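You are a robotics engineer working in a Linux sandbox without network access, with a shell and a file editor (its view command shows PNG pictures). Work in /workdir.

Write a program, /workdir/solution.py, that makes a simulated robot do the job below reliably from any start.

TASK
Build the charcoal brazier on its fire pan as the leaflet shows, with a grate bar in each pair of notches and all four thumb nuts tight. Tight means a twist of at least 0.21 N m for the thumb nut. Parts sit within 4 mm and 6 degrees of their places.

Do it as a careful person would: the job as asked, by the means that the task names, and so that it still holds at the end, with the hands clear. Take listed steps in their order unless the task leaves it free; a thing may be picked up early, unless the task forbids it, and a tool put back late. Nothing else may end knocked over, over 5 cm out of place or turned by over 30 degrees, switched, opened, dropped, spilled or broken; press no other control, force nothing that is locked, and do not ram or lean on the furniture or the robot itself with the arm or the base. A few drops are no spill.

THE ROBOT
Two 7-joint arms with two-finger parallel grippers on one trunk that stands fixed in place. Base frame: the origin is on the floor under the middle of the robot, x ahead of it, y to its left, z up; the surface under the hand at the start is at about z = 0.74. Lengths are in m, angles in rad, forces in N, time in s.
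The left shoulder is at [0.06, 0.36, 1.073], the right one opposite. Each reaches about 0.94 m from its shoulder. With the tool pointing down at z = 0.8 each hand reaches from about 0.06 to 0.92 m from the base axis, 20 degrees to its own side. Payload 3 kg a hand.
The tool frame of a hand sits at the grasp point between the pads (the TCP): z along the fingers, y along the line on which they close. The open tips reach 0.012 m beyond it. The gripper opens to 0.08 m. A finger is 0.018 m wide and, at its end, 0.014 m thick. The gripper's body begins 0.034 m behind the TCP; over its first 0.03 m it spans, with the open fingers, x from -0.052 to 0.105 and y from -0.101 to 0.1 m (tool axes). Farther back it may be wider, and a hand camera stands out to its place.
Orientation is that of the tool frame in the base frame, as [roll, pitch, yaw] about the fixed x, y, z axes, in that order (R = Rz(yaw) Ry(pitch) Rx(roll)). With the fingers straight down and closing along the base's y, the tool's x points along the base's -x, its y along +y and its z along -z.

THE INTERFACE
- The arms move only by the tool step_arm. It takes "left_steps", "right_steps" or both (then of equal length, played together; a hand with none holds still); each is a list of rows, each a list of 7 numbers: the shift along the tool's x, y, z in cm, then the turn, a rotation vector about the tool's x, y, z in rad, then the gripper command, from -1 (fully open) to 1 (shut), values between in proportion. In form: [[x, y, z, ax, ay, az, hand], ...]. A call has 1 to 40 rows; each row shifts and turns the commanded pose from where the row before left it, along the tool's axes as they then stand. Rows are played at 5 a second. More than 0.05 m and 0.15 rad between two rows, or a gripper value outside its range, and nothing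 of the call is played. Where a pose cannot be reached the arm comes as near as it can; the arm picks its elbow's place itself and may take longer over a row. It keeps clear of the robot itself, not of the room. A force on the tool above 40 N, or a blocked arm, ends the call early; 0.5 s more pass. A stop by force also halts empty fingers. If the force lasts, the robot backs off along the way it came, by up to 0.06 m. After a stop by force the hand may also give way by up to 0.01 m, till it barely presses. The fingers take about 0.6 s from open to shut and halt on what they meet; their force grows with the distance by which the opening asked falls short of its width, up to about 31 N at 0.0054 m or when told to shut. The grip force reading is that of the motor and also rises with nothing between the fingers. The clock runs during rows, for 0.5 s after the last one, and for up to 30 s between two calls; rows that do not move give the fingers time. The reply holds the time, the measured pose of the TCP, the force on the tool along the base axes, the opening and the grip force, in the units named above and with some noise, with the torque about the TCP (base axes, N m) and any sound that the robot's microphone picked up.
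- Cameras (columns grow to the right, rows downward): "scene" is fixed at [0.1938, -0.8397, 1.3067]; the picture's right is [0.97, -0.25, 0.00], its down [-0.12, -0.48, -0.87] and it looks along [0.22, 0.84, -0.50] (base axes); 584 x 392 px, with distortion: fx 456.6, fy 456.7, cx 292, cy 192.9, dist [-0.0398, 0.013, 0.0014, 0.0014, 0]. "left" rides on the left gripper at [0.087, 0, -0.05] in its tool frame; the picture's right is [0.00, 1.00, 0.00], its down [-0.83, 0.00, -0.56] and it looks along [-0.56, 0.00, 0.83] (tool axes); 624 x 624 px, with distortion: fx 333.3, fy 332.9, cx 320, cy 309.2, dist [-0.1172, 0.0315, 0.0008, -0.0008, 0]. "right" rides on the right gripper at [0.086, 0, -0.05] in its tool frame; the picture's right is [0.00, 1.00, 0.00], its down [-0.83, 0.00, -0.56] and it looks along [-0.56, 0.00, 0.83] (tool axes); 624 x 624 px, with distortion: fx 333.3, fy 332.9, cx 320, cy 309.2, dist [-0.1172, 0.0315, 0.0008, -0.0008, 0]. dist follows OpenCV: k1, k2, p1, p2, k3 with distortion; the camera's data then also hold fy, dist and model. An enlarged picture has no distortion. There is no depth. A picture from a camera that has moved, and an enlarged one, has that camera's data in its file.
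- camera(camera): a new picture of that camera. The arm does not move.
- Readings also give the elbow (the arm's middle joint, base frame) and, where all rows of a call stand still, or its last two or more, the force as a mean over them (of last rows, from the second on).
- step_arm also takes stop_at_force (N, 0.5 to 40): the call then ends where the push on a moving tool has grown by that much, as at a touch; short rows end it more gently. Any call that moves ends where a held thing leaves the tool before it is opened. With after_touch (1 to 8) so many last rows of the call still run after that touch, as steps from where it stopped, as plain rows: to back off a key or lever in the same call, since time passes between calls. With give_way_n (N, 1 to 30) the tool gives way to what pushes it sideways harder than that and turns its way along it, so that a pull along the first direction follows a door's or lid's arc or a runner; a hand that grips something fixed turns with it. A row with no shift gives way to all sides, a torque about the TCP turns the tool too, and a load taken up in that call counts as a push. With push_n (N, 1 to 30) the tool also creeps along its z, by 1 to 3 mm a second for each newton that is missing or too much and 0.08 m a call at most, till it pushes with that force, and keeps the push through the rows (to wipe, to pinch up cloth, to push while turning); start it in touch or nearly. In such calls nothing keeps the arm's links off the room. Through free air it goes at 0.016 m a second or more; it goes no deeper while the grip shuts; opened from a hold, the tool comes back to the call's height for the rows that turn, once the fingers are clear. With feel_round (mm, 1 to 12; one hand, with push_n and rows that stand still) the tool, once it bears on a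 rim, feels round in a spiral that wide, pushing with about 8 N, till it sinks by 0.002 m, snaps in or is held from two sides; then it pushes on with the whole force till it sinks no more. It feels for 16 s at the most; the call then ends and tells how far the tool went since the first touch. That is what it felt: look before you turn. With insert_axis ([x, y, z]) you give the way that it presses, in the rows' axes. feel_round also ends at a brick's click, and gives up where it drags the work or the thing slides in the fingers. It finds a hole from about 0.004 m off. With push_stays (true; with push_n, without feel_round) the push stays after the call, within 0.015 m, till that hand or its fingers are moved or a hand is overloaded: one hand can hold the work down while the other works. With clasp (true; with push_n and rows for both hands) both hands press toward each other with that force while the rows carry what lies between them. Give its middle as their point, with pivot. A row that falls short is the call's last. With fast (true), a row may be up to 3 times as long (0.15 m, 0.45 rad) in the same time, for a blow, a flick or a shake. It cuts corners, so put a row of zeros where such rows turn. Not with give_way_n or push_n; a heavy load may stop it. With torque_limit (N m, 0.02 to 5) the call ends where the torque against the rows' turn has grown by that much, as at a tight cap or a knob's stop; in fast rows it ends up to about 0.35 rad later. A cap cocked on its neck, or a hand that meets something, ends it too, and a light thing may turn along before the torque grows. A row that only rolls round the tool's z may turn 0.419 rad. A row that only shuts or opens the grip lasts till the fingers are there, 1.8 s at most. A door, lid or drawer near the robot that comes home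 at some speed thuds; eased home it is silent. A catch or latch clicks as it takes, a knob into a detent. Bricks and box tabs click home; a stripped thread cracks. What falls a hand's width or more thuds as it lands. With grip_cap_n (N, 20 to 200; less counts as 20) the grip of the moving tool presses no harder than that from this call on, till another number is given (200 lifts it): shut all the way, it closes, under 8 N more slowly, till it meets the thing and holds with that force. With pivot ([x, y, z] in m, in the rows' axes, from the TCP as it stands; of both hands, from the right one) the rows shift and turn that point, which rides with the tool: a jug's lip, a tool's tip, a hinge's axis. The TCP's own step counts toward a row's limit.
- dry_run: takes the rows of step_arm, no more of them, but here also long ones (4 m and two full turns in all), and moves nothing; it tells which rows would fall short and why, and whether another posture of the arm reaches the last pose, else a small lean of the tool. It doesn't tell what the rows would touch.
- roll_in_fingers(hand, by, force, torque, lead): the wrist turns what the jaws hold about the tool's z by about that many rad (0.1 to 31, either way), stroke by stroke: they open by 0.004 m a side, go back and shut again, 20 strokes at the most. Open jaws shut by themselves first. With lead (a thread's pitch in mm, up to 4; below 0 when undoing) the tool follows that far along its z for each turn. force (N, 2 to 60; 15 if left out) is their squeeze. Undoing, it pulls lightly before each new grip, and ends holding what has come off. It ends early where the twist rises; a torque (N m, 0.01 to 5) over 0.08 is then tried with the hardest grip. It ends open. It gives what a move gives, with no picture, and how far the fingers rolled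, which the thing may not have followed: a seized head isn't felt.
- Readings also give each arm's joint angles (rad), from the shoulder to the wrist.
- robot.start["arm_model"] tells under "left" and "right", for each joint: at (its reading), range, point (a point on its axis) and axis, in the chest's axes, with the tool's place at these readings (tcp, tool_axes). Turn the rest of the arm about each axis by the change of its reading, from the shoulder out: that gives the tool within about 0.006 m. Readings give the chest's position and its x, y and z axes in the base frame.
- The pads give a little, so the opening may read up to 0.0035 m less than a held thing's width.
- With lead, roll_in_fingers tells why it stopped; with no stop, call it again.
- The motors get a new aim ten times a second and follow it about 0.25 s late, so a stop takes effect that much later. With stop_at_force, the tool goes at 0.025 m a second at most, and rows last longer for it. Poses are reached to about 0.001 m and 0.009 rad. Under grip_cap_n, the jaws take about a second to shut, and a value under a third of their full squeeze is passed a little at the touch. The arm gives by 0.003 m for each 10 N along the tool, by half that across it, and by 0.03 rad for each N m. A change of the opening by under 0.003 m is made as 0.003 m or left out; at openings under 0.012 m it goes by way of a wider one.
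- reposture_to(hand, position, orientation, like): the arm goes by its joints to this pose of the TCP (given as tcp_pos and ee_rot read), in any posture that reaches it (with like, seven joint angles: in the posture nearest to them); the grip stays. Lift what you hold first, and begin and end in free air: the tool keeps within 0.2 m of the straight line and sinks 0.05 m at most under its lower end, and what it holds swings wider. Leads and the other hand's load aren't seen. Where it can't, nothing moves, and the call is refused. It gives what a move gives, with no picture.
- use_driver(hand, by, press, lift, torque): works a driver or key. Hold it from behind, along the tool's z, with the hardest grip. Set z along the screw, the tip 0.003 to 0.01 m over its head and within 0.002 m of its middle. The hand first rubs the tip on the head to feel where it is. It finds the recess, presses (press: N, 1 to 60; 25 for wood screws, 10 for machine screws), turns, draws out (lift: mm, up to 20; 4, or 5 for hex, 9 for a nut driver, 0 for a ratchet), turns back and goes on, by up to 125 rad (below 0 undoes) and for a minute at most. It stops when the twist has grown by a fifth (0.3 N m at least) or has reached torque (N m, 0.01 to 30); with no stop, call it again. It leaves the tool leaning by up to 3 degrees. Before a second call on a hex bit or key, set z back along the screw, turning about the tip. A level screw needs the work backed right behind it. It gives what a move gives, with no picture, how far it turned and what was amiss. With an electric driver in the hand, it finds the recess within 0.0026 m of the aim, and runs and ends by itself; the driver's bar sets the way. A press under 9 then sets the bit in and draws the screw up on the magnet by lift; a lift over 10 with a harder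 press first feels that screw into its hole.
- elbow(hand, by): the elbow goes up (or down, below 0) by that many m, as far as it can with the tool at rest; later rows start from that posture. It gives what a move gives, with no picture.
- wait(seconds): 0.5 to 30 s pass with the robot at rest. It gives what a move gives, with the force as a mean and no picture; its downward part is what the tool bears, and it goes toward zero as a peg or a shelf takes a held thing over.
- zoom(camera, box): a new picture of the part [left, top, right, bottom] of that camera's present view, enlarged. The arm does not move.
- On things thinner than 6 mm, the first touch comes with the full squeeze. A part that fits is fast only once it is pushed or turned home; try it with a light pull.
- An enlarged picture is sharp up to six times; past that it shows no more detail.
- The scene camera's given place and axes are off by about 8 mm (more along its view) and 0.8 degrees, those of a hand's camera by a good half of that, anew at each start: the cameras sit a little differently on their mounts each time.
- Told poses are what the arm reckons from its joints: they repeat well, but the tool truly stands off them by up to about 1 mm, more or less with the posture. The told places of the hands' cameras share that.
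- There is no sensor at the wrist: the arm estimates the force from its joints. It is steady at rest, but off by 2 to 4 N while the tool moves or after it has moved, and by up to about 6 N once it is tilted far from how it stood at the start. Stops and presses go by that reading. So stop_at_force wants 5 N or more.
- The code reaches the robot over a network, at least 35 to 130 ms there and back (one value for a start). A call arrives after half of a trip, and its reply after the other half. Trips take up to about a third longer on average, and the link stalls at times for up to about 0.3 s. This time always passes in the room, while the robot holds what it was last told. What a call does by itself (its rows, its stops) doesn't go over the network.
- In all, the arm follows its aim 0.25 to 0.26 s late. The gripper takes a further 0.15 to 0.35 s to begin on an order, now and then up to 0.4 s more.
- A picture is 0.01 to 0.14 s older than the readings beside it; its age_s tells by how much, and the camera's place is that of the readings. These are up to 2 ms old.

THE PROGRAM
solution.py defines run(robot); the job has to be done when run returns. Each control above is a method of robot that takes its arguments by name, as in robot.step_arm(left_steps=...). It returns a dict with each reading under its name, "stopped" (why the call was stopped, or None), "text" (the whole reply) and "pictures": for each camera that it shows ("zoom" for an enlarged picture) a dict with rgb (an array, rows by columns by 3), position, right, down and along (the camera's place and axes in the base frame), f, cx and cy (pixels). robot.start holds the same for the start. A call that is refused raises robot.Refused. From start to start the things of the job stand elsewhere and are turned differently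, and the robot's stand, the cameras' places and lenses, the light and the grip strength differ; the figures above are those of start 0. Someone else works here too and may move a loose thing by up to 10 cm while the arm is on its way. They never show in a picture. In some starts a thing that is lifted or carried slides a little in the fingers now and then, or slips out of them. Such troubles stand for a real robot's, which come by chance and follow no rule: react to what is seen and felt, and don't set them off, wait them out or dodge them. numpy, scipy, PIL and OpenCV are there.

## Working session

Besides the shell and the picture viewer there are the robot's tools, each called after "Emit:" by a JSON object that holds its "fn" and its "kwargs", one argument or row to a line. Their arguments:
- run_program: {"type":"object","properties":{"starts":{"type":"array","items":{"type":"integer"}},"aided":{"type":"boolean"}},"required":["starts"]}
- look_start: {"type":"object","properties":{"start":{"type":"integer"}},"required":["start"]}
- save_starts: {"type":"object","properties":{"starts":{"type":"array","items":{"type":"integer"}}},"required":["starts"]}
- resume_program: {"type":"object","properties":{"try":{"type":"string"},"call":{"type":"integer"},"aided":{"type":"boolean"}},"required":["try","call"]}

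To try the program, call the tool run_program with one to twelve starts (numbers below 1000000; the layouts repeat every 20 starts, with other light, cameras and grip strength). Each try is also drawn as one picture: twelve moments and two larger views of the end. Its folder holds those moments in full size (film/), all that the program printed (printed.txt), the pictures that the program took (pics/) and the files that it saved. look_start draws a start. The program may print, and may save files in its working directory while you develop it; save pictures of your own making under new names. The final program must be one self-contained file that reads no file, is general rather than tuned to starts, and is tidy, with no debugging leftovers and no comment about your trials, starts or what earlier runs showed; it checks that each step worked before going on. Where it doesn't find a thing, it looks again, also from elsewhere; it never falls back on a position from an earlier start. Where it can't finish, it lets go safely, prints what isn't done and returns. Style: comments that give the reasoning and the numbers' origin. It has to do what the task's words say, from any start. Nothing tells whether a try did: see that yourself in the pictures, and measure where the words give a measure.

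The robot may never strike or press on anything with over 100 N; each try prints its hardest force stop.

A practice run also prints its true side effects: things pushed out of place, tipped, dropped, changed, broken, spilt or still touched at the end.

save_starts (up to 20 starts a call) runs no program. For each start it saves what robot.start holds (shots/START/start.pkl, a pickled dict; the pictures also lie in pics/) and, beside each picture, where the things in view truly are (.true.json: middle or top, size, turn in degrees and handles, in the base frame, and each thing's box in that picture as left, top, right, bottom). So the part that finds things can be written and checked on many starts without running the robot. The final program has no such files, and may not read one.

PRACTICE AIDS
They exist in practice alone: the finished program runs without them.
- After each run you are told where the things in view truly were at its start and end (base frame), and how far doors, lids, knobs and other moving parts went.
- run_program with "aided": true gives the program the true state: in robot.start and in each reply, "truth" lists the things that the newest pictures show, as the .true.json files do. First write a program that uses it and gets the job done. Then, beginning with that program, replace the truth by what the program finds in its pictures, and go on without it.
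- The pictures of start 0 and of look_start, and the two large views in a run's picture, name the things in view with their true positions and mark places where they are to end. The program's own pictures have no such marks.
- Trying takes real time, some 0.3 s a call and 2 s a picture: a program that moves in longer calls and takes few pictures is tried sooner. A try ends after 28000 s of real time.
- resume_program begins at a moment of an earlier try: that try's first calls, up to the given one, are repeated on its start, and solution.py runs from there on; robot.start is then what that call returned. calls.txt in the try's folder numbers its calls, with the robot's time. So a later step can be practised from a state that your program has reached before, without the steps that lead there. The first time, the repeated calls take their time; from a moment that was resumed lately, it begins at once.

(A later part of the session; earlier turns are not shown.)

```bash
cd /workdir; wc -l src/*.py; cat src/a_base.py
```

```text
   284 src/a_base.py
   216 src/b_vision.py
   238 src/c_arm.py
    69 src/d_find.py
    91 src/e_bench.py
   793 src/f_build.py
    15 src/y_run.py
   139 src/z_dev.py
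    34 src/z_exp.py
    41 src/z_reach.py
    11 src/z_run1.py
    10 src/z_run2.py
    47 src/z_test.py
  1988 total
"""Build the charcoal brazier on its fire pan, in the order of the leaflet.

The hand cameras are first calibrated on the pan's four studs. Each part is then found by
matching its edges, gripped where the hand has room, measured in the fingers, lowered into
its place under a force limit, and looked at again before the next one is fetched.

Lengths are in m, angles in rad. A pose is a 4 x 4 matrix. A part's frame lies in its middle,
x along it and z up. The hand's frame is the tool's, turned over so that z points to the wrist.
"""
import copy
import itertools

import cv2
import numpy as np
from scipy.optimize import least_squares
from scipy.spatial.transform import Rotation

MM = 0.001
TABLE_Z = 0.74


class Trouble(Exception):
    """A step did not work out; the text says how."""


# ---------------------------------------------------------------- geometry

def pose(x=0.0, y=0.0, z=0.0, yaw=0.0, tilt=0.0, lean=0.0):
    """Turned by yaw about z, then by tilt about the new y, then by lean about the new x."""
    T = np.eye(4)
    T[:3, :3] = Rotation.from_euler("ZYX", [yaw, tilt, lean]).as_matrix()
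    T[:3, 3] = x, y, z
    return T


def angles(T):
    return Rotation.from_matrix(T[:3, :3]).as_euler("ZYX")


def yaw_of(T):
    return np.arctan2(T[1, 0], T[0, 0])


def wrap(angle, period=2 * np.pi):
    return (angle + period / 2) % period - period / 2


def inv(T):
    return np.linalg.inv(T)


def apply(T, points):
    return np.asarray(points) @ T[:3, :3].T + T[:3, 3]


def shift(T, offset):
    """The pose moved along the base axes."""
    return pose(*offset) @ T


def nudge(step):
    """The pose (or stack of poses) for [shift, rotation vector]."""
    step = np.asarray(step, float)
    T = np.zeros(step.shape[:-1] + (4, 4))
    T[..., :3, :3] = Rotation.from_rotvec(step[..., 3:]).as_matrix()
    T[..., :3, 3], T[..., 3, 3] = step[..., :3], 1
    return T


def apart(A, B):
    """Distance and angle between two poses."""
    return np.linalg.norm(A[:3, 3] - B[:3, 3]), Rotation.from_matrix(A[:3, :3].T @ B[:3, :3]).magnitude()


def box(x, y, z):
    """Lower and upper corner, from ranges in mm; one number stands for plus and minus it."""
    return np.array([(-r, r) if np.isscalar(r) else sorted(r) for r in (x, y, z)], float).T * MM


def box_distance(points, bounds):
    """Signed distance of points from a box."""
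    out = np.maximum(bounds[0] - points, points - bounds[1])
    return np.linalg.norm(np.maximum(out, 0), axis=-1) + np.minimum(out.max(axis=-1), 0)


def box_hides(points, eye, bounds):
    """Which points the box hides from the eye. It is shrunk so as to spare its own surface."""
    ray = eye - points
    ray = np.where(np.abs(ray) < 1e-9, 1e-9, ray)
    a, b = (bounds[0] + 0.2 * MM - points) / ray, (bounds[1] - 0.2 * MM - points) / ray
    return np.maximum(np.minimum(a, b).max(axis=-1), 0) < np.minimum(np.maximum(a, b).min(axis=-1), 1)


def box_skin(bounds, gap=6 * MM):
    """Points all over the surface of a box."""
    axes = [np.linspace(lo, hi, int((hi - lo) / gap) + 2) for lo, hi in bounds.T]
    grid = np.stack(np.meshgrid(*axes), -1).reshape(-1, 3)
    return grid[box_distance(grid, bounds) > -1e-9]


# ---------------------------------------------------------------- the parts' shapes

def line(corners, gap, closed=True):
    """Samples [point, tangent] along a polyline given in mm."""
    corners = np.array(corners, float)
    rows = []
    for a, b in zip(corners, np.roll(corners, -1, 0) if closed else corners[1:]):
        length = np.linalg.norm(b - a)
        count = max(1, round(length / gap))
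        rows += [np.r_[(a + (b - a) * (i + 0.5) / count) * MM, (b - a) / length] for i in range(count)]
    return np.array(rows)


def ring(radius, z, count, x=0.0):
    """Samples [point, tangent] round a level circle given in mm."""
    t = np.linspace(0, 2 * np.pi, count, endpoint=False)
    return np.c_[(x + radius * np.cos(t)) * MM, radius * np.sin(t) * MM, np.full(count, z * MM),
                 -np.sin(t), np.cos(t), np.zeros(count)]


def oblong(x0, x1, y, z, gap):
    return line([(x0, -y, z), (x1, -y, z), (x1, y, z), (x0, y, z)], gap)


def box_edges(x0, x1, y, z, gap):
    uprights = [line([(u, v, -z), (u, v, z)], gap, False) for u in (x0, x1) for v in (-y, y)]
    return np.vstack([oblong(x0, x1, y, z, gap), oblong(x0, x1, y, -z, gap)] + uprights)


class Shape:
    """What is known of a kind of thing: its sharp edges, its bulk as boxes, and the turn about
    z after which it looks the same. A round thing has a drum (radius and height of its foot,
    then of its top, in mm), whose outline depends on where it is seen from. The tint (log of red
    and of blue over green) is given where edges alone could be taken for a shadow's. seen is the
    score that a close look has to reach. A long part has the edges of its end at -x listed apart.
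    For a part that lies another way up, kind is its upright shape."""

    def __init__(self, name, edges, boxes, period, drum=None, tint=None, seen=0.45, end=None):
        self.name, self.edges, self.boxes = name, np.vstack(edges), boxes
        self.period, self.drum, self.tint, self.seen = period, drum, tint, seen
        self.kind, self.end = self, end and np.vstack(end)
        self.half = np.abs(boxes).max(axis=(0, 1))
        self.skin = np.vstack([box_skin(b) for b in boxes])
        if drum:
            self.skin = self.skin[np.hypot(*self.skin[:, :2].T) < 1.15 * drum[0] * MM]

    def with_edges(self, edges):
        other = copy.copy(self)
        other.edges = edges
        return other

    def seen_from(self, eye):
        """The edge samples that the thing does not itself hide from an eye in its own frame."""
        if self.drum:
            radius, bottom, top_radius, top = self.drum
            side = np.array([-eye[1], eye[0]]) / np.hypot(*eye[:2])
            foot = ring(radius, bottom, 32)
            flanks = [line([(*u * radius, bottom), (*u * top_radius, top)], 2.5, False) for u in (side, -side)]
            return np.vstack([self.edges, foot[foot[:, :2] @ eye[:2] > (radius * MM) ** 2]] + flanks)
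        hidden = np.any([box_hides(self.edges[:, :3], eye, b) for b in self.boxes], axis=0)
        return self.edges[~hidden]


def moved(edges, T):
    return np.c_[apply(T, edges[:, :3]), edges[:, 3:] @ T[:3, :3].T]


def post_shape():
    """26 mm square, 90 mm tall, bore 9 mm. Each face has a groove 6 mm deep and 3.7 mm wide,
    which flares to 7 mm at both ends."""
    face = [line([(13, -13, 45), (13, -3.5, 45), (7, -3.5, 45), (7, 3.5, 45), (13, 3.5, 45), (13, 13, 45)], 2, False),
            line([(13, -13, 45), (13, -13, -45), (13, -1.85, -45), (13, -1.85, 41)], 6, False),
            line([(13, 13, -45), (13, 1.85, -45), (13, 1.85, 41)], 6, False)]
    faces = [moved(np.vstack(face), pose(yaw=i * np.pi / 2)) for i in range(4)]
    return Shape("post", faces + [ring(4.5, 45, 16)], [box(13, 13, 45)], np.pi / 2)


def plate_shape(name, half, notches=(), vents=()):
    """2.5 mm sheet, 86 mm tall, corners cut by 3 mm. Notches are 11 mm wide and 10.5 mm deep and
    flare by 2 mm; vents are 8 mm wide."""
    top = [(-half, 40), (3 - half, 43)]
    for x in notches:
        top += [(x - 7.5, 43), (x - 5.5, 40), (x - 5.5, 32.5), (x + 5.5, 32.5), (x + 5.5, 40), (x + 7.5, 43)]
    top += [(half - 3, 43), (half, 40)]
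    outline = top + [(half, -40), (half - 3, -43), (3 - half, -43), (-half, -40)]
    edges = [line([(x, y, z) for x, z in outline], 4) for y in (-1.25, 1.25)]
    edges += [line([(x, -1.25, z), (x, 1.25, z)], 0.8, False) for x, z in top]
    edges += [line([(x + u, y, -17), (x + u, y, 17)], 11, False) for x in vents for u in (-4, 4) for y in (-1.25, 1.25)]
    ends = [3 - half] + [x + u for x in notches for u in (-7.5, 7.5)] + [half - 3]
    teeth = [box(span, 1.25, (32, 43)) for span in zip(ends[::2], ends[1::2])]
    end = [line([(8 - half, y, 43), (3 - half, y, 43), (-half, y, 40)], 0.7, False) for y in (-1.25, 1.25)]
    end += [line([(-half, -1.25, 40), (-half, 1.25, 40)], 0.2, False)]
    # Crosswise samples beyond the end count against any place where the long edges go on.
    end += [line([(-half - x, y - 0.1, 40), (-half - x, y + 0.1, 40)], 1, False) for x in range(2, 7) for y in (-1.25, 1.25)]
    return Shape(name, edges, [box(half, 1.25, (-43, 32.5))] + teeth, np.pi, seen=0.27, end=end)


# All sizes were measured in pictures of the parts, rectified with a calibrated camera.
NOTCHES = (-60, -20, 20, 60)
POST = post_shape()
WIND = plate_shape("vented wind plate", 107, vents=range(-72, 73, 24))
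SIDE = plate_shape("notched side plate", 87, notches=NOTCHES)
BAR = Shape("grate bar", [box_edges(-118, 118, 5, 5, 6), box_edges(-124, -118, 8, 8, 3), box_edges(118, 124, 8, 8, 3)],
            [box(118, 5, 5), box((-124, -118), 8, 8), box((118, 124), 8, 8)], np.pi, tint=(0, 0),
            end=[oblong(-124, -118, 8, 8, 1)])
RAIL = Shape("top rail", [box_edges(-108, 108, 13, 4, 5), ring(4.7, 4, 16, -95), ring(4.7, 4, 16, 95)],
             [box(108, 13, 4)], np.pi, tint=(-0.5, -0.27), end=[ring(4.7, 4, 40, -95)])
# A nut's knurled head is a cone, which hides the collar that it stands on.
NUT = Shape("thumb nut", [ring(12.9, 7, 40), ring(4.3, 7, 24)], [box(14, 14, 7)], 0, drum=(13.8, -2.3, 12.9, 7))
UPTURNED = Shape("upturned nut", [ring(13, 3.2, 40), ring(8, 7, 28), ring(5.2, 7, 16)], NUT.boxes, 0, drum=(12.9, -7, 13, 3.2))
# A stud's frame lies in its tip: a flat of 6 mm, chamfered to 8 mm, then the bright thread.
STUD = Shape("stud", [ring(3, 0, 40), ring(4, -1, 16)], [box(4, 4, (-114, 0))], 0, drum=(4, -14, 4, -1))
# The pan's frame lies on the table under its middle, y along its longer side.
PAN = Shape("fire pan", [oblong(-114, 114, 134, 31, 6)], [box(114, 134, (0, 24))]
            + [box((s * 110, s * 114), 134, (0, 31)) for s in (-1, 1)]
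            + [box(114, (s * 130, s * 134), (0, 31)) for s in (-1, 1)], np.pi)
STUD_XY = np.array([(-95, -115), (-95, 115), (95, -115), (95, 115)]) * MM
STUD_TOP = 138 * MM
PAN_FLOOR = 24 * MM
# The rack's frame lies on the table too; its four slots are 45 mm apart and end 8 mm above it.
RACK = Shape("rack", [oblong(-70, 70, 85.5, 22, 6)], [box(70, 85.5, (0, 22))], 2 * np.pi)
SLOTS = [(shape, pose(0, y * MM, 51 * MM)) for shape, y in ((SIDE, -67.5), (SIDE, -22.5), (WIND, 22.5), (WIND, 67.5))]
# The leaflet is an A3 card that stands on its long edge, 55 degrees steep.
LEAFLET = Shape("leaflet", [oblong(-148.5, 148.5, 210, 0, 12)], [box(148.5, 210, (-2, 0))], 2 * np.pi)
LEAFLET_STANCE = pose(tilt=np.radians(-55)) @ pose(0.1485)


def group(name, members, period):
    """One shape made of several, each given with its pose."""
    boxes = [np.sort(apply(T, bounds), axis=0) for shape, T in members for bounds in shape.boxes]
    return Shape(name, [moved(shape.edges, T) for shape, T in members], boxes, period)


TOPPLED = pose(tilt=np.pi / 2)
FALLEN = group("fallen post", [(POST, TOPPLED)], np.pi)
FALLEN.kind, UPTURNED.kind = POST, NUT


class Thing:
    """A shape at a pose in the base frame."""

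    def __init__(self, shape, T):
        self.shape, self.T = shape, T

    @property
    def at(self):
        return self.T[:3, 3]

    def hides(self, points, eye):
        back = inv(self.T)
        points, eye = apply(back, points), apply(back, eye)
        return np.any([box_hides(points, eye, b) for b in self.shape.boxes], axis=0)

    def distance(self, points):
        points = apply(inv(self.T), points)
        return np.min([box_distance(points, b) for b in self.shape.boxes], axis=0)

    def touches(self, other, margin):
        return self.distance(apply(other.T, other.shape.skin)).min() < margin


# The places of the parts in the pan's frame, in the leaflet's order. A bar lies 10.5 mm deep in its
# notches, a rail on the 90 mm posts, a nut on the 8 mm rail.
PLACES = [Thing(shape, pose(x, y, PAN_FLOOR + z * MM, yaw)) for shape, spots, z, yaw in (
    (POST, STUD_XY[[3, 1, 2, 0]], 45, 0),
    (WIND, [(95 * MM, 0), (-95 * MM, 0)], 43, np.pi / 2),
    (SIDE, [(0, 115 * MM), (0, -115 * MM)], 43, 0),
    (BAR, [(x * MM, 0) for x in NOTCHES[::-1]], 80.5, np.pi / 2),
    (RAIL, [(0, -115 * MM), (0, 115 * MM)], 94, 0),
    (NUT, STUD_XY[[1, 3, 2, 0]], 105, 0)) for x, y in spots]


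def studs_of(pan):
    return [Thing(STUD, pan.T @ pose(x, y, STUD_TOP)) for x, y in STUD_XY]


def hand_boxes(opening):
    """The hand in its own frame, after the robot's description: the fingers (which thicken
    toward their roots), the body, a box on its back, the camera and the wrist."""
    inner = opening / MM / 2
    fingers = [box(width, (s * inner, s * (inner + thick)), z) for s in (-1, 1)
               for width, thick, z in ((9, 14, (-12, 8)), (10, 21, (8, 20)), (11, 27, (20, 34)))]
    return fingers + [box(31, 102, (34, 135)), box((31, 52), 20, (34, 75)), box((-106, -31), 16, (39, 105)),
                      box(52, 52, (85, 260))]
```

```bash
cd /workdir; cat src/c_arm.py
```

```text
# ---------------------------------------------------------------- moving

OVER = np.diag([-1.0, 1.0, -1.0])  # from the tool's axes to the hand's and back
OPEN = 0.08
LOW = TABLE_Z + 0.15  # nothing but the leaflet stands taller than this
CRUISE = 1.1  # at this height the hand and what it holds pass over everything, the leaflet included
CAMERA = pose(-0.087, 0, 0.05)  # the camera's place on the hand


class Arm:
    """One arm. Its poses are the hand's true ones, as far as the calibration tells them."""

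    def __init__(self, robot, side):
        self.robot, self.side = robot, side
        self.sign = 1 if side == "left" else -1
        self.model = robot.start["arm_model"][side]
        self.chest = np.array(robot.start["chest position"])
        self.shoulder = self.chest + self.model["point"][0]
        self.home = pose(0.5, self.sign * 0.25, CRUISE)
        self.errors = np.zeros(14)
        self.held = None  # the thing in the fingers, with its pose in the hand's frame
        self.gripped = 0.0  # the opening when it was taken
        self.read(robot.start)
        self.asked = min(self.opening, OPEN)

    def read(self, reply):
        self.told = np.eye(4)
        self.told[:3, :3] = Rotation.from_euler("xyz", reply[self.side + "_ee_rot"]).as_matrix() @ OVER
        self.told[:3, 3] = reply[self.side + "_tcp_pos"]
        self.joints = np.array(reply[self.side + "_joint angles"])
        self.opening = reply[self.side + "_width"]
        self.force = np.array(reply[self.side + "_contact_force"])
        self.torque = np.array(reply[self.side + "_ft_torque"])
        return reply

    def joint_axes(self):
        """For each joint, the [shift, turn] in the base frame that one radian of it gives the hand;
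        last, that of the whole arm standing higher."""
        T, twists = pose(*self.chest), []
        for axis, point, turn in zip(self.model["axis"], self.model["point"], self.joints - self.model["at"]):
            direction = T[:3, :3] @ axis
            twists.append(np.r_[np.cross(apply(T, point), direction), direction])
            T = T @ pose(*point) @ nudge(np.r_[0, 0, 0, np.array(axis) * turn]) @ inv(pose(*point))
        return np.array(twists + [[0, 0, 1, 0, 0, 0]])

    @property
    def T(self):
        return nudge(self.errors[6:] @ self.joint_axes()) @ self.told

    def levelled(self, T):
        """The pose to ask for so that the fingers truly stand at T's height. The joints tell that to 1 mm;
        the calibration is worse at it, since it cannot tell a low hand from a low camera."""
        return shift(T, [0, 0, self.T[2, 3] - self.told[2, 3]])

    def wrist_roll(self, T):
        """The last joint's angle from the middle of its range, roughly, for a hand that points down."""
        bearing = np.arctan2(*(T[:3, 3] - self.shoulder)[1::-1])
        return wrap(self.sign * (yaw_of(T) - bearing) - np.mean(self.model["range"][6]))

    def radius(self, T):
        """How far out from the shoulder the wrist stands, which is 0.21 m behind the grasp point."""
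        return np.linalg.norm((apply(T, [0, 0, 0.21]) - self.shoulder)[:2])

    def crowds(self, T):
        """Whether the wrist could brush the other arm's shoulder, which the dry run does not always tell.
        Their housings stand out by some 0.11 m each."""
        return np.linalg.norm(apply(T, [0, 0, 0.21])[:2] - self.shoulder[:2] * [1, -1]) < 0.24

    def strain(self, T):
        """0 for the most comfortable pose, 1 at the ends of the wrist's roll and of the arm's reach."""
        return np.linalg.norm([self.wrist_roll(T) / 2.7, (self.radius(T) - 0.535) / 0.28, 2 * self.crowds(T)], 4)

    def between(self, A, B, stride, swing=0.14):
        """Poses from A to B, A left out. The yaw goes the way round that the wrist allows."""
        turn = angles(B) - angles(A)
        ends = np.array([self.wrist_roll(A), self.wrist_roll(B)])
        # Near the ends of its range only the joint itself tells at which of them the wrist now stands.
        now = self.joints[6] - np.mean(self.model["range"][6])
        unturned = np.abs(wrap(np.array([yaw_of(A), yaw_of(B)]) - yaw_of(self.told))) < 0.05
        rolled = self.sign * np.diff(np.where(unturned, now + wrap(ends - now), ends))[0]
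        turn[0] = rolled + wrap(turn[0] - rolled)
        count = int(max(np.linalg.norm(B[:3, 3] - A[:3, 3]) / stride, np.abs(turn).sum() / swing)) + 1
        return [pose(*(A[:3, 3] + (B[:3, 3] - A[:3, 3]) * k), *(angles(A) + turn * k))
                for k in np.arange(1, count + 1) / count]

    def rows(self, targets, stride, swing=0.14, start=None):
        poses = [self.T if start is None else start]
        for target in targets:
            poses += self.between(poses[-1], target, stride, swing)
        steps = [inv(A) @ B for A, B in zip(poses, poses[1:])]
        return [[*(OVER @ S[:3, 3] * 100), *(OVER @ Rotation.from_matrix(S[:3, :3]).as_rotvec()), self.command()]
                for S in steps]

    def command(self):
        return 1 - 2 * self.asked / OPEN

    def play(self, rows, exact=True, **options):
        """Play rows; returns why they were stopped, or None. Unless exact, they may fall short."""
        for first in range(0, len(rows), 40):
            chunk = [[float(value) for value in row] for row in rows[first:first + 40]]
            reply = self.read(self.robot.step_arm(**{self.side + "_steps": chunk}, **options))
            if self.held and self.opening < self.gripped / 2:
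                name, self.held = self.held.shape.name, None
                raise Trouble(f"the {name} slipped out of the fingers")
            if reply["stopped"]:
                return reply["stopped"].split(";")[0]
            if exact and "out of reach" in reply["text"]:
                raise Trouble(f"the {self.side} arm could not reach where it was sent")
        return None

    def still(self, count):
        return [[0, 0, 0, 0, 0, 0, self.command()]] * count

    def move(self, *targets, stride=0.04, start=None, **options):
        # The row at rest lets the arm catch up, so that a picture taken next fits the readings.
        stopped = self.play(self.rows(targets, stride, start=start) + self.still(1), **options)
        if stopped:
            raise Trouble(f"the {self.side} arm was stopped: {stopped}")

    def rise(self, by, stride=0.04):
        """Go straight up or, close to the arm's foot, as nearly so as it can."""
        if by > 0:
            self.move(shift(self.T, [0, 0, by]), stride=stride, exact=False)

    def approach(self, target, heights):
        """Come down over a target in stages. The joints' friction leaves the hand some 0.5 mm off
        after each, now this way and now that, so only the mean of these errors is corrected.
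        Returns the pose from which the next rows are to be reckoned."""
        start = self.T
        for count, height in enumerate(heights, 2):
            stage = shift(target, [0, 0, height])
            self.move(stage, stride=5 * MM, start=start, stop_at_force=10)
            error = inv(stage) @ self.T
            start = stage @ nudge(np.r_[error[:3, 3], Rotation.from_matrix(error[:3, :3]).as_rotvec()] / (count - 1))
        return start

    def reaches(self, *targets):
        if any(self.crowds(T) for A, B in zip(targets, targets[1:] + targets[-1:]) for T in self.between(A, B, 0.03)):
            return False
        rows = [[float(value) for value in row] for row in self.rows(targets, 0.3, 0.8)]
        try:
            return "every row is in reach" in self.robot.dry_run(**{self.side + "_steps": rows})["text"]
        except self.robot.Refused:  # the way is too long to be tried
            return False

    def swing(self, T, joints):
        """Rise above everything and go on by the joints to a pose, in the posture nearest to the given one."""
        self.rise(CRUISE - 0.01 - self.T[2, 3])
        turned = Rotation.from_matrix(T[:3, :3] @ OVER).as_euler("xyz").tolist()
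        reply = self.read(self.robot.reposture_to(hand=self.side, position=T[:3, 3].tolist(), orientation=turned, like=joints))
        if reply["stopped"]:
            raise Trouble(f"the {self.side} arm was stopped as it swung round")

    def unwind(self):
        """Go home, with the elbow on top and the rolling joints near the middle of their ranges."""
        self.swing(self.home, [0.25, 0, 0, 2.1, 0, 1.0, 0.25])

    def park(self):
        """Turn the arm outward from the upper arm on, so that shoulder and elbow are out of the other arm's way."""
        self.swing(pose(0.37, self.sign * 0.78, CRUISE, self.sign * 0.95), [0, -0.16, -0.89, 2.11, -0.14, 1.14, 0.12])

    def grip(self, opening):
        self.asked = opening
        return self.play(self.still(3))

    def roll(self, by, torque):
        """Turn a nut down its thread, stroke by stroke, till it takes that torque; ends open."""
        reply = self.read(self.robot.roll_in_fingers(hand=self.side, by=float(by), force=30, torque=torque, lead=PITCH / MM))
        self.asked = self.opening
        return reply

    def look(self):
        return View(self.robot.camera(camera=self.side)["pictures"][self.side], self)

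    def zoom(self, view, points, margin):
        """An enlarged picture of some points and a margin round them, from a view just taken."""
        points = np.reshape(points, (-1, 3))
        size = view.rgb.shape[0]
        uv = view.project(points).clip(0, size)
        # Past six times there is no more detail.
        half = np.clip(np.ptp(uv, axis=0).max() / 2 + margin * view.scale(points).max(), size / 12, size / 2)
        middle = ((uv.min(0) + uv.max(0)) / 2).clip(half, size - half)
        frame = [int(value) for value in (*(middle - half), *(middle + half))]
        return View(self.robot.zoom(camera=self.side, box=frame)["pictures"]["zoom"], self)


def viewpoint(target, distance, yaw=0.0, tilt=0.0, lean=0.0, up=0.2):
    """The hand's pose that has the target at a distance before the camera, a little above the
    picture's middle, where the fingers do not hide it. The camera looks 0.6 rad off the tool's z."""
    turned = pose(0, 0, 0, yaw, tilt, lean)
    sight = turned[:3, :3] @ [np.sin(0.6 - up), 0, -np.cos(0.6 - up)]
    return shift(turned, np.asarray(target) - distance * sight) @ inv(CAMERA)


def calibrate(arm, pan, sightings):
    """Solve for the errors of the arm's camera and joints, and for the pan's place, such that
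    the stud tips fall on the pixels where they were seen. Returns each sighting's misfit."""
    spread = np.r_[np.full(3, 6 * MM), np.full(3, 0.01), np.full(7, 0.002), MM, 0.05, 0.05, 0.2]
    start = pan.T

    def misfit(x):
        x = x * spread
        pan.T = pose(*(start[:2, 3] + x[14:16]), TABLE_Z, yaw_of(start) + x[16])
        tips = [stud.at for stud in studs_of(pan)]
        rows = []
        for view, index, pixel in sightings:
            view.correct(x[:14])
            rows.append((view.project(tips[index]) - pixel) / view.scale(tips[index]))
        return np.array(rows)

    def cost(x):
        # A sighting is good to about 0.15 mm; one that is far off is a false match and counts little.
        rows = misfit(x) / (0.15 * MM)
        size = np.linalg.norm(rows, axis=1, keepdims=True) + 1e-9
        return np.r_[(rows / size * np.sqrt(2 * soft ** 2 * (np.hypot(1, size / soft) - 1))).ravel(), x]

    x = np.r_[arm.errors, 0, 0, 0] / spread
    for soft in (10, 1):
        x = least_squares(cost, x, max_nfev=25).x
    arm.errors = (x * spread)[:14]
    return np.linalg.norm(misfit(x), axis=1)


def place_pan(pan, sightings):
    """The pan's pose from sightings of its studs, and how many of them agree with it. The height
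    is given some play, since the told place of the camera is off by up to 1 mm."""
    def posed(x, rise=0.0):
        return pose(*(pan.at[:2] + x[:2]), TABLE_Z + rise, yaw_of(pan.T) + x[2] / 0.15)

    def misfit(x):
        tips = [stud.at for stud in studs_of(Thing(PAN, posed(x, x[3])))]
        rows = [(view.project(tips[i]) - pixel) / view.scale(tips[i]) for view, i, pixel in sightings]
        return np.r_[np.ravel(rows), 0.2 * x[3]]

    result = least_squares(misfit, np.zeros(4), loss="soft_l1", f_scale=0.2 * MM, x_scale=MM)
    return posed(result.x), np.sum(np.linalg.norm(result.fun[:-1].reshape(-1, 2), axis=1) < 0.7 * MM)
```

```bash
cd /workdir; sed -n 1,400p src/f_build.py
```

```text
# ---------------------------------------------------------------- building

class Handling:
    """How a kind of part is taken and set, in mm: its width between the fingers, the grasp point's
    place along and above its middle, and how far above its seat it first meets the brazier."""

    def __init__(self, width, along, above, entry):
        self.width, self.entry, self.opening = width * MM, entry * MM, (width + 12) * MM
        self.grasp = pose(along * MM, 0, above * MM)

    def holds(self, opening):
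        """The pads give, so on the part the opening reads up to 3.5 mm less than its width."""
        return max(self.width - 4 * MM, MM / 2) < opening < self.width + 2 * MM


# Posts and plates are taken 5 mm under their tops, so that the hand stays above the stud tips;
# flat parts with the fingertips some 3 mm above the table, where they would jam. Long parts are taken
# so far off their middle that one end lies under the camera, which can then tell where they sit in the fingers.
HANDLING = {POST: Handling(26, 0, 40, 114), WIND: Handling(2.5, -18, 38, 90), SIDE: Handling(2.5, 2, 38, 90),
            BAR: Handling(10, -35, 7, 14), RAIL: Handling(26, -14, 10.5, 24), NUT: Handling(27.5, 0, 8, 16),
            FALLEN: Handling(26, 0, 3, 0), UPTURNED: Handling(27.5, 0, 8, 16)}
PLATES = WIND, SIDE
# Leaning 42 degrees toward one end of a fallen post, the hand clears the table both now and when the post stands.
LEANING = pose(30 * MM, 0, 5.5 * MM, 0, 0.74)
BESIDE = 1.6 * STUD_XY  # the corners of a round that keeps some 40 mm outside the pan's rim
THREAD = 9 * MM  # a nut drops onto its stud till it stands this high above the rail
PITCH = 1.25 * MM  # of an M8 thread
TWIST = 0.3  # N m; the task's 0.21 and the 0.09 by which the wrist's reading scatters
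TRIES = 8  # for each step


def turns(shape):
    """The turns about z after which a part looks the same; for a round one, a choice of them."""
    return [pose(yaw=yaw) for yaw in np.arange(0, 2 * np.pi - 1e-6, shape.period or np.pi / 8)]


def dip(tilt):
    """How much lower the corner of a fingertip comes when the hand is tilted."""
    return (12 * (np.cos(tilt) - 1) + 9 * abs(np.sin(tilt))) * MM


def rough_grasps(shape):
    """Grasps that will do to move a part about, the surest first. Tilted further, the hand would
    meet the part or the table."""
    spots = (0, 0.28, -0.28, 0.57, -0.57) if shape in (BAR, RAIL, FALLEN) else (0,)
    return [turn @ pose(along * shape.half[0], 0, HANDLING[shape].grasp[2, 3] + dip(tilt), 0, tilt)
            for along in spots for tilt in (0, 0.3, -0.2, 0.55) for turn in turns(shape)]


def strokes(part):
    """How the shut fingers can push a flat part over the table: straight along, straight across, or behind one end so
    that it swings about the other. Each comes as the motions that part and hand go through and the hand's possible starts."""
    length, width, height = part.shape.half

    def finger(T, x, y, yaw, tilt):
        return T @ pose(x, y, 15 * MM + dip(tilt) - height, yaw, tilt)

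    for T in [part.T @ turn for turn in turns(part.shape)]:
        for reach in (0.04, 0.06, 0.09):
            yield ([T @ pose(way) @ inv(T) for way in np.linspace(0, reach, 8)],
                   [finger(T, -length - 21 * MM, aside * MM, quarters * np.pi / 2, tilt)
                    for tilt in (0, 0.52) for aside in (0, 5, -5) for quarters in range(4)])
        for reach in (0.03, 0.06) if part.shape.period else ():
            yield ([T @ pose(0, way) @ inv(T) for way in np.linspace(0, reach, 8)],
                   [finger(T, 0, -width - behind * MM, side * np.pi / 2, tilt)
                    for behind in (13, 21) for tilt in (0, 0.3, 0.52) for side in (1, -1)])
        for swing, end in itertools.product((0.55, 0.4, 0.25, 0.12), (1, -1) if part.shape.period else ()):
            pivot = T @ pose(-end * length)
            yield ([pivot @ pose(yaw=end * angle) @ inv(pivot) for angle in np.linspace(0, swing, 8)],
                   [finger(T, end * share * length, -width - behind * MM, np.pi / 2, tilt) for share in (0.73, 0.52, 0.88)
                    for behind, tilt in ((10, 0.52), (21, 0.52), (16, 0.3), (13, 0))])


def misplacement(part, place):
    """Distance and angle of a part from its place."""
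    turn = yaw_of(inv(place.T) @ part.T)
    spare = turn - wrap(turn, part.shape.period) if part.shape.period else turn
    return apart(place.T @ pose(yaw=spare), part.T)


def sits_well(part, place):
    """The task allows 4 mm and 6 degrees; the rest is left for the measurement's error."""
    if part is None:
        return False
    distance, angle = misplacement(part, place)
    return distance < 3 * MM and angle < np.radians(4)


class Builder:
    def __init__(self, robot):
        self.robot = robot
        self.arms = [Arm(robot, "left"), Arm(robot, "right")]
        self.arm = self.arms[1]  # the one at work
        self.bench = Bench()
        self.pan_for = {}  # each arm has its own idea of the pan's place, up to 2 mm from the other's
        self.origin = None  # where the part in hand was taken from
        self.misses = []  # the poses of parts that were reached for in vain
        self.glances = itertools.cycle((0, 0.5, -0.5))  # the hand's yaw, another for each survey

    # ------------------------------------------------------------ getting about

    def use(self, arm):
        """Put an arm to work; the other waits at its side. A working arm's elbow drifts round to
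        where it costs reach, so it is set right once the upper arm has rolled by 1 rad."""
        if arm is not self.arm:
            self.arm.park()
        if arm is not self.arm or abs(arm.joints[2]) > 1:
            self.arm = arm
            arm.unwind()
        if arm in self.pan_for:
            self.bench.pan.T = self.pan_for[arm]

    def route(self, *stops):
        """Up, across and down: above all parts, wherever they may stand, and 20 mm clear of the leaflet."""
        arm, obstacles = self.arm, cloud(self.bench.things())
        boxes = hand_boxes(arm.opening)
        if arm.held:
            skin = cloud([arm.held])
            boxes.append(np.array([skin.min(axis=0), skin.max(axis=0)]))
        corners = np.vstack([list(itertools.product(*bounds.T)) for bounds in boxes])
        depth = -min((corners @ T[2, :3]).min() for T in stops)
        for height in np.r_[np.arange(LOW + depth, CRUISE, 0.02), CRUISE]:
            level = [shift(T, [0, 0, max(0, height - T[2, 3])]) for T in stops]
            if all(room(boxes, T, obstacles) > 0.02 for A, B in zip(level, level[1:]) for T in arm.between(A, B, 0.03)):
                break
        return level + [stops[-1]]

    def detours(self, target):
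        """Ways that take the held part round the brazier rather than over it, as poses to go by; the best first."""
        arm, pan = self.arm, self.bench.pan
        start, end = (np.r_[apply(T, arm.held.at)[:2], TABLE_Z] for T in (arm.T, target))

        def cost(way):
            # A stretch over the pan counts tenfold.
            legs = [np.linspace(a, b, 40) for a, b in zip((start, *way), (*way, end))]
            return sum(0.02 + np.linalg.norm(leg[-1] - leg[0]) * (1 + 9 * np.mean(pan.distance(leg) < 0.01)) for leg in legs)

        corners = apply(pan.T, np.c_[BESIDE, np.zeros(4)])
        ways = sorted((way for count in range(3) for way in itertools.permutations(corners, count)), key=cost)
        return [[shift(target, corner - end) for corner in way] for way in itertools.takewhile(len, ways[:4])]

    def plan(self, *targets):
        """A way that the arm can go through these poses, if need be by the middle of its reach; None if there is none."""
        arm, stops = self.arm, (self.arm.T, *targets)
        for via in (self.detours(targets[0]) if arm.held else []) + [[], [pose(0.5, arm.sign * 0.2, 1.0, -arm.sign * 0.8)]]:
            path = [T for start, target in zip(stops, targets) for T in self.route(start, *via, target)]
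            if arm.reaches(*path):
                return path
        return None

    def visit(self, target):
        """Go there if the arm can; returns whether it did."""
        path = self.plan(target)
        if path:
            self.arm.move(*path)
        return bool(path)

    def travel(self, target):
        """Go there; if there is no way from this posture, by way of the home posture."""
        if not self.visit(target):
            self.arm.unwind()
            if not self.visit(target):
                raise Trouble(f"the {self.arm.side} arm finds no way to where it is needed")

    def can_visit(self, arm, *spots):
        self.use(arm)
        return bool(self.plan(*spots))

    # ------------------------------------------------------------ looking round

    def find_pan(self):
        """The pan's place to within some 5 mm, from its rim."""
        for x, y in ((0.45, 0.08), (0.5, -0.05), (0.5, 0.2)):
            if not self.visit(viewpoint((x, y, TABLE_Z), 0.48, tilt=0.2)):
                continue
            views = [self.arm.look()]
            plan = Plan(views, TABLE_Z + 31 * MM, (0.15, -0.3), (0.8, 0.5), 3 * MM)
            x, y, yaw = plan.matches(PAN.edges, np.radians(np.arange(-90, 90, 2)), 1, (0.05, 0.05))[0]
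            T, mark = fit(views, PAN, pose(x, y, TABLE_Z, yaw), [6 * MM, 6 * MM, 15 * MM, 0, 0, 0.03], step=2 * MM)
            if mark > FAINT:
                self.bench.pan = Thing(PAN, pose(T[0, 3], T[1, 3], TABLE_Z, yaw_of(T)))
                self.pan_for = {}
                return
        raise Trouble("the fire pan was not found")

    def sight_stud(self, view, index, reach):
        """An enlarged picture of a stud's tip and the tip's pixel in it, or None."""
        stud = studs_of(self.bench.pan)[index]
        if not view.shows(stud.at):
            return None
        close = self.arm.zoom(view, stud.at, 0.02)
        T, mark = fit([close], STUD, stud.T, [reach, reach, 0, 0, 0, 0], self.bench.brazier()[5:], step=0.4 * MM)
        return (close, index, close.project(T[:3, 3])) if mark > 0.4 else None

    def calibrate(self):
        """Look at the stud tips from far and near and with the hand turned all ways."""
        arm, pan, sightings = self.arm, self.bench.pan, []
        arm.errors = np.zeros(14)
        quarter = -arm.sign * np.pi / 2
        stations = [(None, yaw * quarter, tilt) for yaw, tilt in ((0, 0.35), (1, 0.35), (2, 0.35), (1, -0.1), (0, -0.1))]
        stations += [(index, yaw * quarter, 0) for index, yaw in ((0, 0), (1, 1), (3, 2), (2, 1))]
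        for index, yaw, tilt in stations:
            if index is None:
                station = viewpoint(pan.at + [0, 0, STUD_TOP], 0.27, yaw, tilt)
            else:
                station = viewpoint(studs_of(pan)[index].at, 0.14, yaw, tilt, up=0.05)
            if arm.radius(station) < 0.32 or not arm.reaches(station):
                continue
            arm.move(station)
            view = arm.look()
            # The camera's given place may be 16 mm off at this range until two stations have corrected it.
            seen = [self.sight_stud(view, i, 16 * MM if len(sightings) < 8 else 8 * MM)
                    for i in (range(4) if index is None else [index])]
            sightings += filter(None, seen)
            if sightings:
                misfit = calibrate(arm, pan, sightings)
        if len(sightings) < 12 or np.median(misfit) > 0.6 * MM:
            raise Trouble(f"the {arm.side} camera could not be calibrated")
        self.pan_for[arm] = pan.T

    def overview(self, yaw):
        """Four steep pictures that cover the arm's half of the table."""
        arm = self.arm
        arm.asked = OPEN
        return [arm.look() for x, y in ((0.66, 0.15), (0.43, 0.15), (0.43, 0.45), (0.66, 0.45))
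                if self.visit(pose(x, 0.06 + arm.sign * y, CRUISE, yaw, 0.33))]

    def prepare(self, again):
        """Find the pan, calibrate both cameras on it and find the parts."""
        if again:
            self.free_hand()
        self.use(self.arms[0])
        self.find_pan()
        views, yaw = [], next(self.glances)
        for arm in self.arms:
            self.use(arm)
            self.calibrate()
            views += self.overview(yaw)
        self.bench.update(views)

    def survey(self):
        views, yaw = [], next(self.glances)
        for arm in sorted(self.arms, key=lambda arm: arm is not self.arm):
            self.use(arm)
            views += self.overview(yaw)
        self.bench.update(views)

    def measure_pan(self, yaw=0.0):
        """The pan is loose, so its studs are sighted anew before each part goes in."""
        arm, pan = self.arm, self.bench.pan
        self.travel(viewpoint(pan.at + [0, 0, STUD_TOP], 0.27, yaw, up=0.28))
        view = arm.look()
        for reach in (4 * MM, 14 * MM):
            sightings = list(filter(None, (self.sight_stud(view, index, reach) for index in range(4))))
            T, agreeing = place_pan(pan, sightings) if sightings else (pan.T, 0)
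            if agreeing >= 3:
                pan.T = self.pan_for[arm] = T
                return
        raise Trouble("the fire pan is no longer where it was")

    def close_views(self, part):
        """Enlarged pictures of a part from two of its corners, since a plate seen along its length
        tells little of its ends and its height."""
        arm, shape, views, sides = self.arm, part.shape, [], []
        stations = [(viewpoint(part.at + [0, 0, shape.half[2]], 0.15 + 0.6 * shape.half[0],
                               yaw_of(part.T) + (side + 0.5) * np.pi / 2, tilt), side, tilt)
                    for side in range(4) for tilt in (0, 0.3)]
        arm.asked = OPEN
        for station, side, _ in sorted(stations, key=lambda entry: arm.strain(entry[0]) + entry[2]):
            if len(views) < 2 and side not in sides and room(hand_boxes(OPEN), station, cloud(self.bench.things())) > 0.02:
                if self.visit(station):
                    views.append(arm.zoom(arm.look(), apply(part.T, shape.edges[:, :3]), 0.015))
                    sides.append(side)
        return views

    def relocate(self, part, reach, views=None):
        """Measure a resting part again, and see which way up a nut lies; without views, from where the hand stands."""
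        shape = part.shape
        freedom = [reach, reach, 0, 0, 0, min(0.15, reach / shape.half[0]) if shape.period else 0]
        if not views:
            views = [self.arm.look()]
            if shape.half[0] < 0.05:
                views = [self.arm.zoom(views[0], apply(part.T, shape.edges[:, :3]), reach)]
            if shape in PLATES:
                freedom[0] = 0
        screens, about = self.bench.things(but=part), pose(*part.at, yaw_of(part.T))
        T, mark, shape = max(((*fit(views, option, part.T, freedom, screens, about), option)
                              for option in ((NUT, UPTURNED) if shape.kind is NUT else (shape,))), key=lambda match: match[1])
        if mark < shape.seen:
            raise Trouble(f"the {part.shape.name} is no longer where it was")
        part.shape, part.T = shape, T

    def measure_held(self):
        """Where the part sits in the fingers."""
        arm, held, shape = self.arm, self.arm.held, self.arm.held.shape
        view = arm.look()
        expected = pose(held.at[0], 0, held.at[2])
        if shape.end is None:
            spots = [apply(expected, shape.edges[:, :3])]
        else:
            top = held.at[2] + shape.half[2]
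            spots = [apply(expected, shape.end[:, :3]), [[-0.03, 0, top], [0.06, 0, top]]]
        views = [arm.zoom(view, apply(view.hand, points), 8 * MM) for points in spots]
        # A wide search meets more chance matches, so it has to be clearly the better one.
        narrow, wide = (fit_held(views, shape, expected, slide) for slide in (2 * MM, 8 * MM))
        T, mark = wide if wide[1] > narrow[1] + 0.12 else narrow
        if mark < 0.3:
            raise Trouble(f"the {shape.name} sits askew in the fingers")
        if shape.end is not None:
            # The camera judges the near end's height to about 1.2 mm, and a plate's slope hardly at all.
            # So a part counts as level, as it was taken, unless that end has clearly moved. Lengthwise the
            # camera is about as sure as the place where the part was taken, so a small difference is split.
            along, _, up = (apply(T, shape.end[:, :3]) - apply(expected, shape.end[:, :3])).mean(axis=0)
            if abs(up) < 4 * MM:
                along -= np.clip(along / 2, -1.5 * MM, 1.5 * MM)
                T = pose(expected[0, 3] + along, T[1, 3], expected[2, 3], yaw_of(T))
            elif shape in PLATES:
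                held.T = shift(held.T, [0, 0, up])
                raise Trouble(f"the {shape.name} has slid in the fingers")
        held.T = T

    def inspect(self, place):
        """The part that lies at or near a place, in the pan's frame, or None."""
        shape, goal = place.shape, self.bench.pan.T @ place.T
        views = self.close_views(Thing(shape, goal))
        screens = [thing for thing in self.bench.brazier() if apart(thing.T, goal)[0] > 5 * MM]
        if not views:
            raise Trouble(f"the {shape.name}'s place cannot be looked at")
        turn = min(0.8, 4 * MM / shape.half[0] + (shape is POST)) if shape.period else 0
        fits = [fit(views, shape, goal, [2 * MM, 2 * MM, 2 * MM, 0, 0, turn], screens, step=0.7 * MM)]
        # A part that did not go home stands higher, a long one with one end or with both.
        slope = 12 * MM / shape.half[0] if shape.end is not None else 0
        fits.append(fit(views, shape, shift(goal, [0, 0, 8 * MM]), [4 * MM, 3 * MM, 8 * MM, 0, slope, turn / 2],
                        screens, step=0.7 * MM))
        T, mark = max(fits, key=lambda pair: pair[1])
        T[2, 3] = max(T[2, 3], goal[2, 3])  # nothing can lie lower than its place
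        return Thing(shape, inv(self.bench.pan.T) @ T) if mark > 0.4 else None

    # ------------------------------------------------------------ taking and setting

    def take(self, part, grasp):
        arm, how = self.arm, HANDLING[part.shape]
        self.misses.append(part.T)
        if part.shape in PLATES:
            self.relocate(part, 8 * MM, self.close_views(part))
        arm.asked = how.opening
        self.travel(shift(part.T @ grasp, [0, 0, 0.13]))
        self.relocate(part, 8 * MM)
        arm.move(shift(part.T @ grasp, [0, 0, 0.035]), stride=5 * MM, stop_at_force=10)
        self.relocate(part, 3 * MM)
        arm.approach(arm.levelled(part.T @ grasp), [0.025, 0])
        arm.grip(0)
        if not how.holds(arm.opening):
            arm.grip(how.opening)
            raise Trouble(f"the {part.shape.name} did not come between the fingers")
        arm.held, arm.gripped = Thing(part.shape, inv(arm.T) @ part.T), arm.opening
        self.misses.pop()
        if part in self.bench.loose:
            self.bench.loose.remove(part)
            self.origin = part.T
            arm.rise(0.025, stride=0.01)
        else:
            arm.rise(how.entry + 0.01, stride=5 * MM)

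    def lower(self, seat, entry, start=None):
        """Lower the hand to a seat, slowly where the part enters and where it lands; without a start
        from approach, straight down. Returns how far above the seat it came to rest."""
        arm, rows, last = self.arm, [], start
        if start is None:
            last, seat = arm.T, shift(arm.T, [0, 0, seat[2, 3] - arm.T[2, 3]])
        for height, stride in ((entry - 20 * MM, 1.5 * MM), (5 * MM, 4 * MM), (-3 * MM, 1.5 * MM)):
            target = shift(seat, [0, 0, max(height, -3 * MM)])
            if target[2, 3] < last[2, 3]:
                rows += arm.rows([target], stride, start=last)
                last = target
        arm.play(rows, stop_at_force=7)
        return arm.T[2, 3] - seat[2, 3]

    def feel_home(self, seat, short, near):
        """A bore leaves 0.5 mm of play, so where it has caught on its stud, short of its seat, the hand feels
        round; not near the seat, though, where that would only drag the pan. Returns whether it got there."""
        for _ in range(3):
            if short > near:
                self.arm.play(self.arm.still(5), push_n=8, feel_round=2)
                short = self.lower(seat, 0)
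        return short <= near

    def thread_on(self, seat, entry):
        """Bring a post or a nut down over its stud."""
        start = self.arm.approach(seat, entry + np.array([28, 19, 11, 4]) * MM)
        return self.feel_home(seat, self.lower(seat, entry, start), min(6 * MM, entry / 2))

    def probe(self, seat, entry):
        """Lead a long part in by small steps, since 5 N under one end would pivot it in the fingers
        and only readings at rest are that fine. Returns 0 if it went in, else the way along the hand
        (1 or -1) that leads off the end where it landed."""
        arm = self.arm
        last = arm.approach(seat, entry + np.array([20, 13, 6]) * MM)
```

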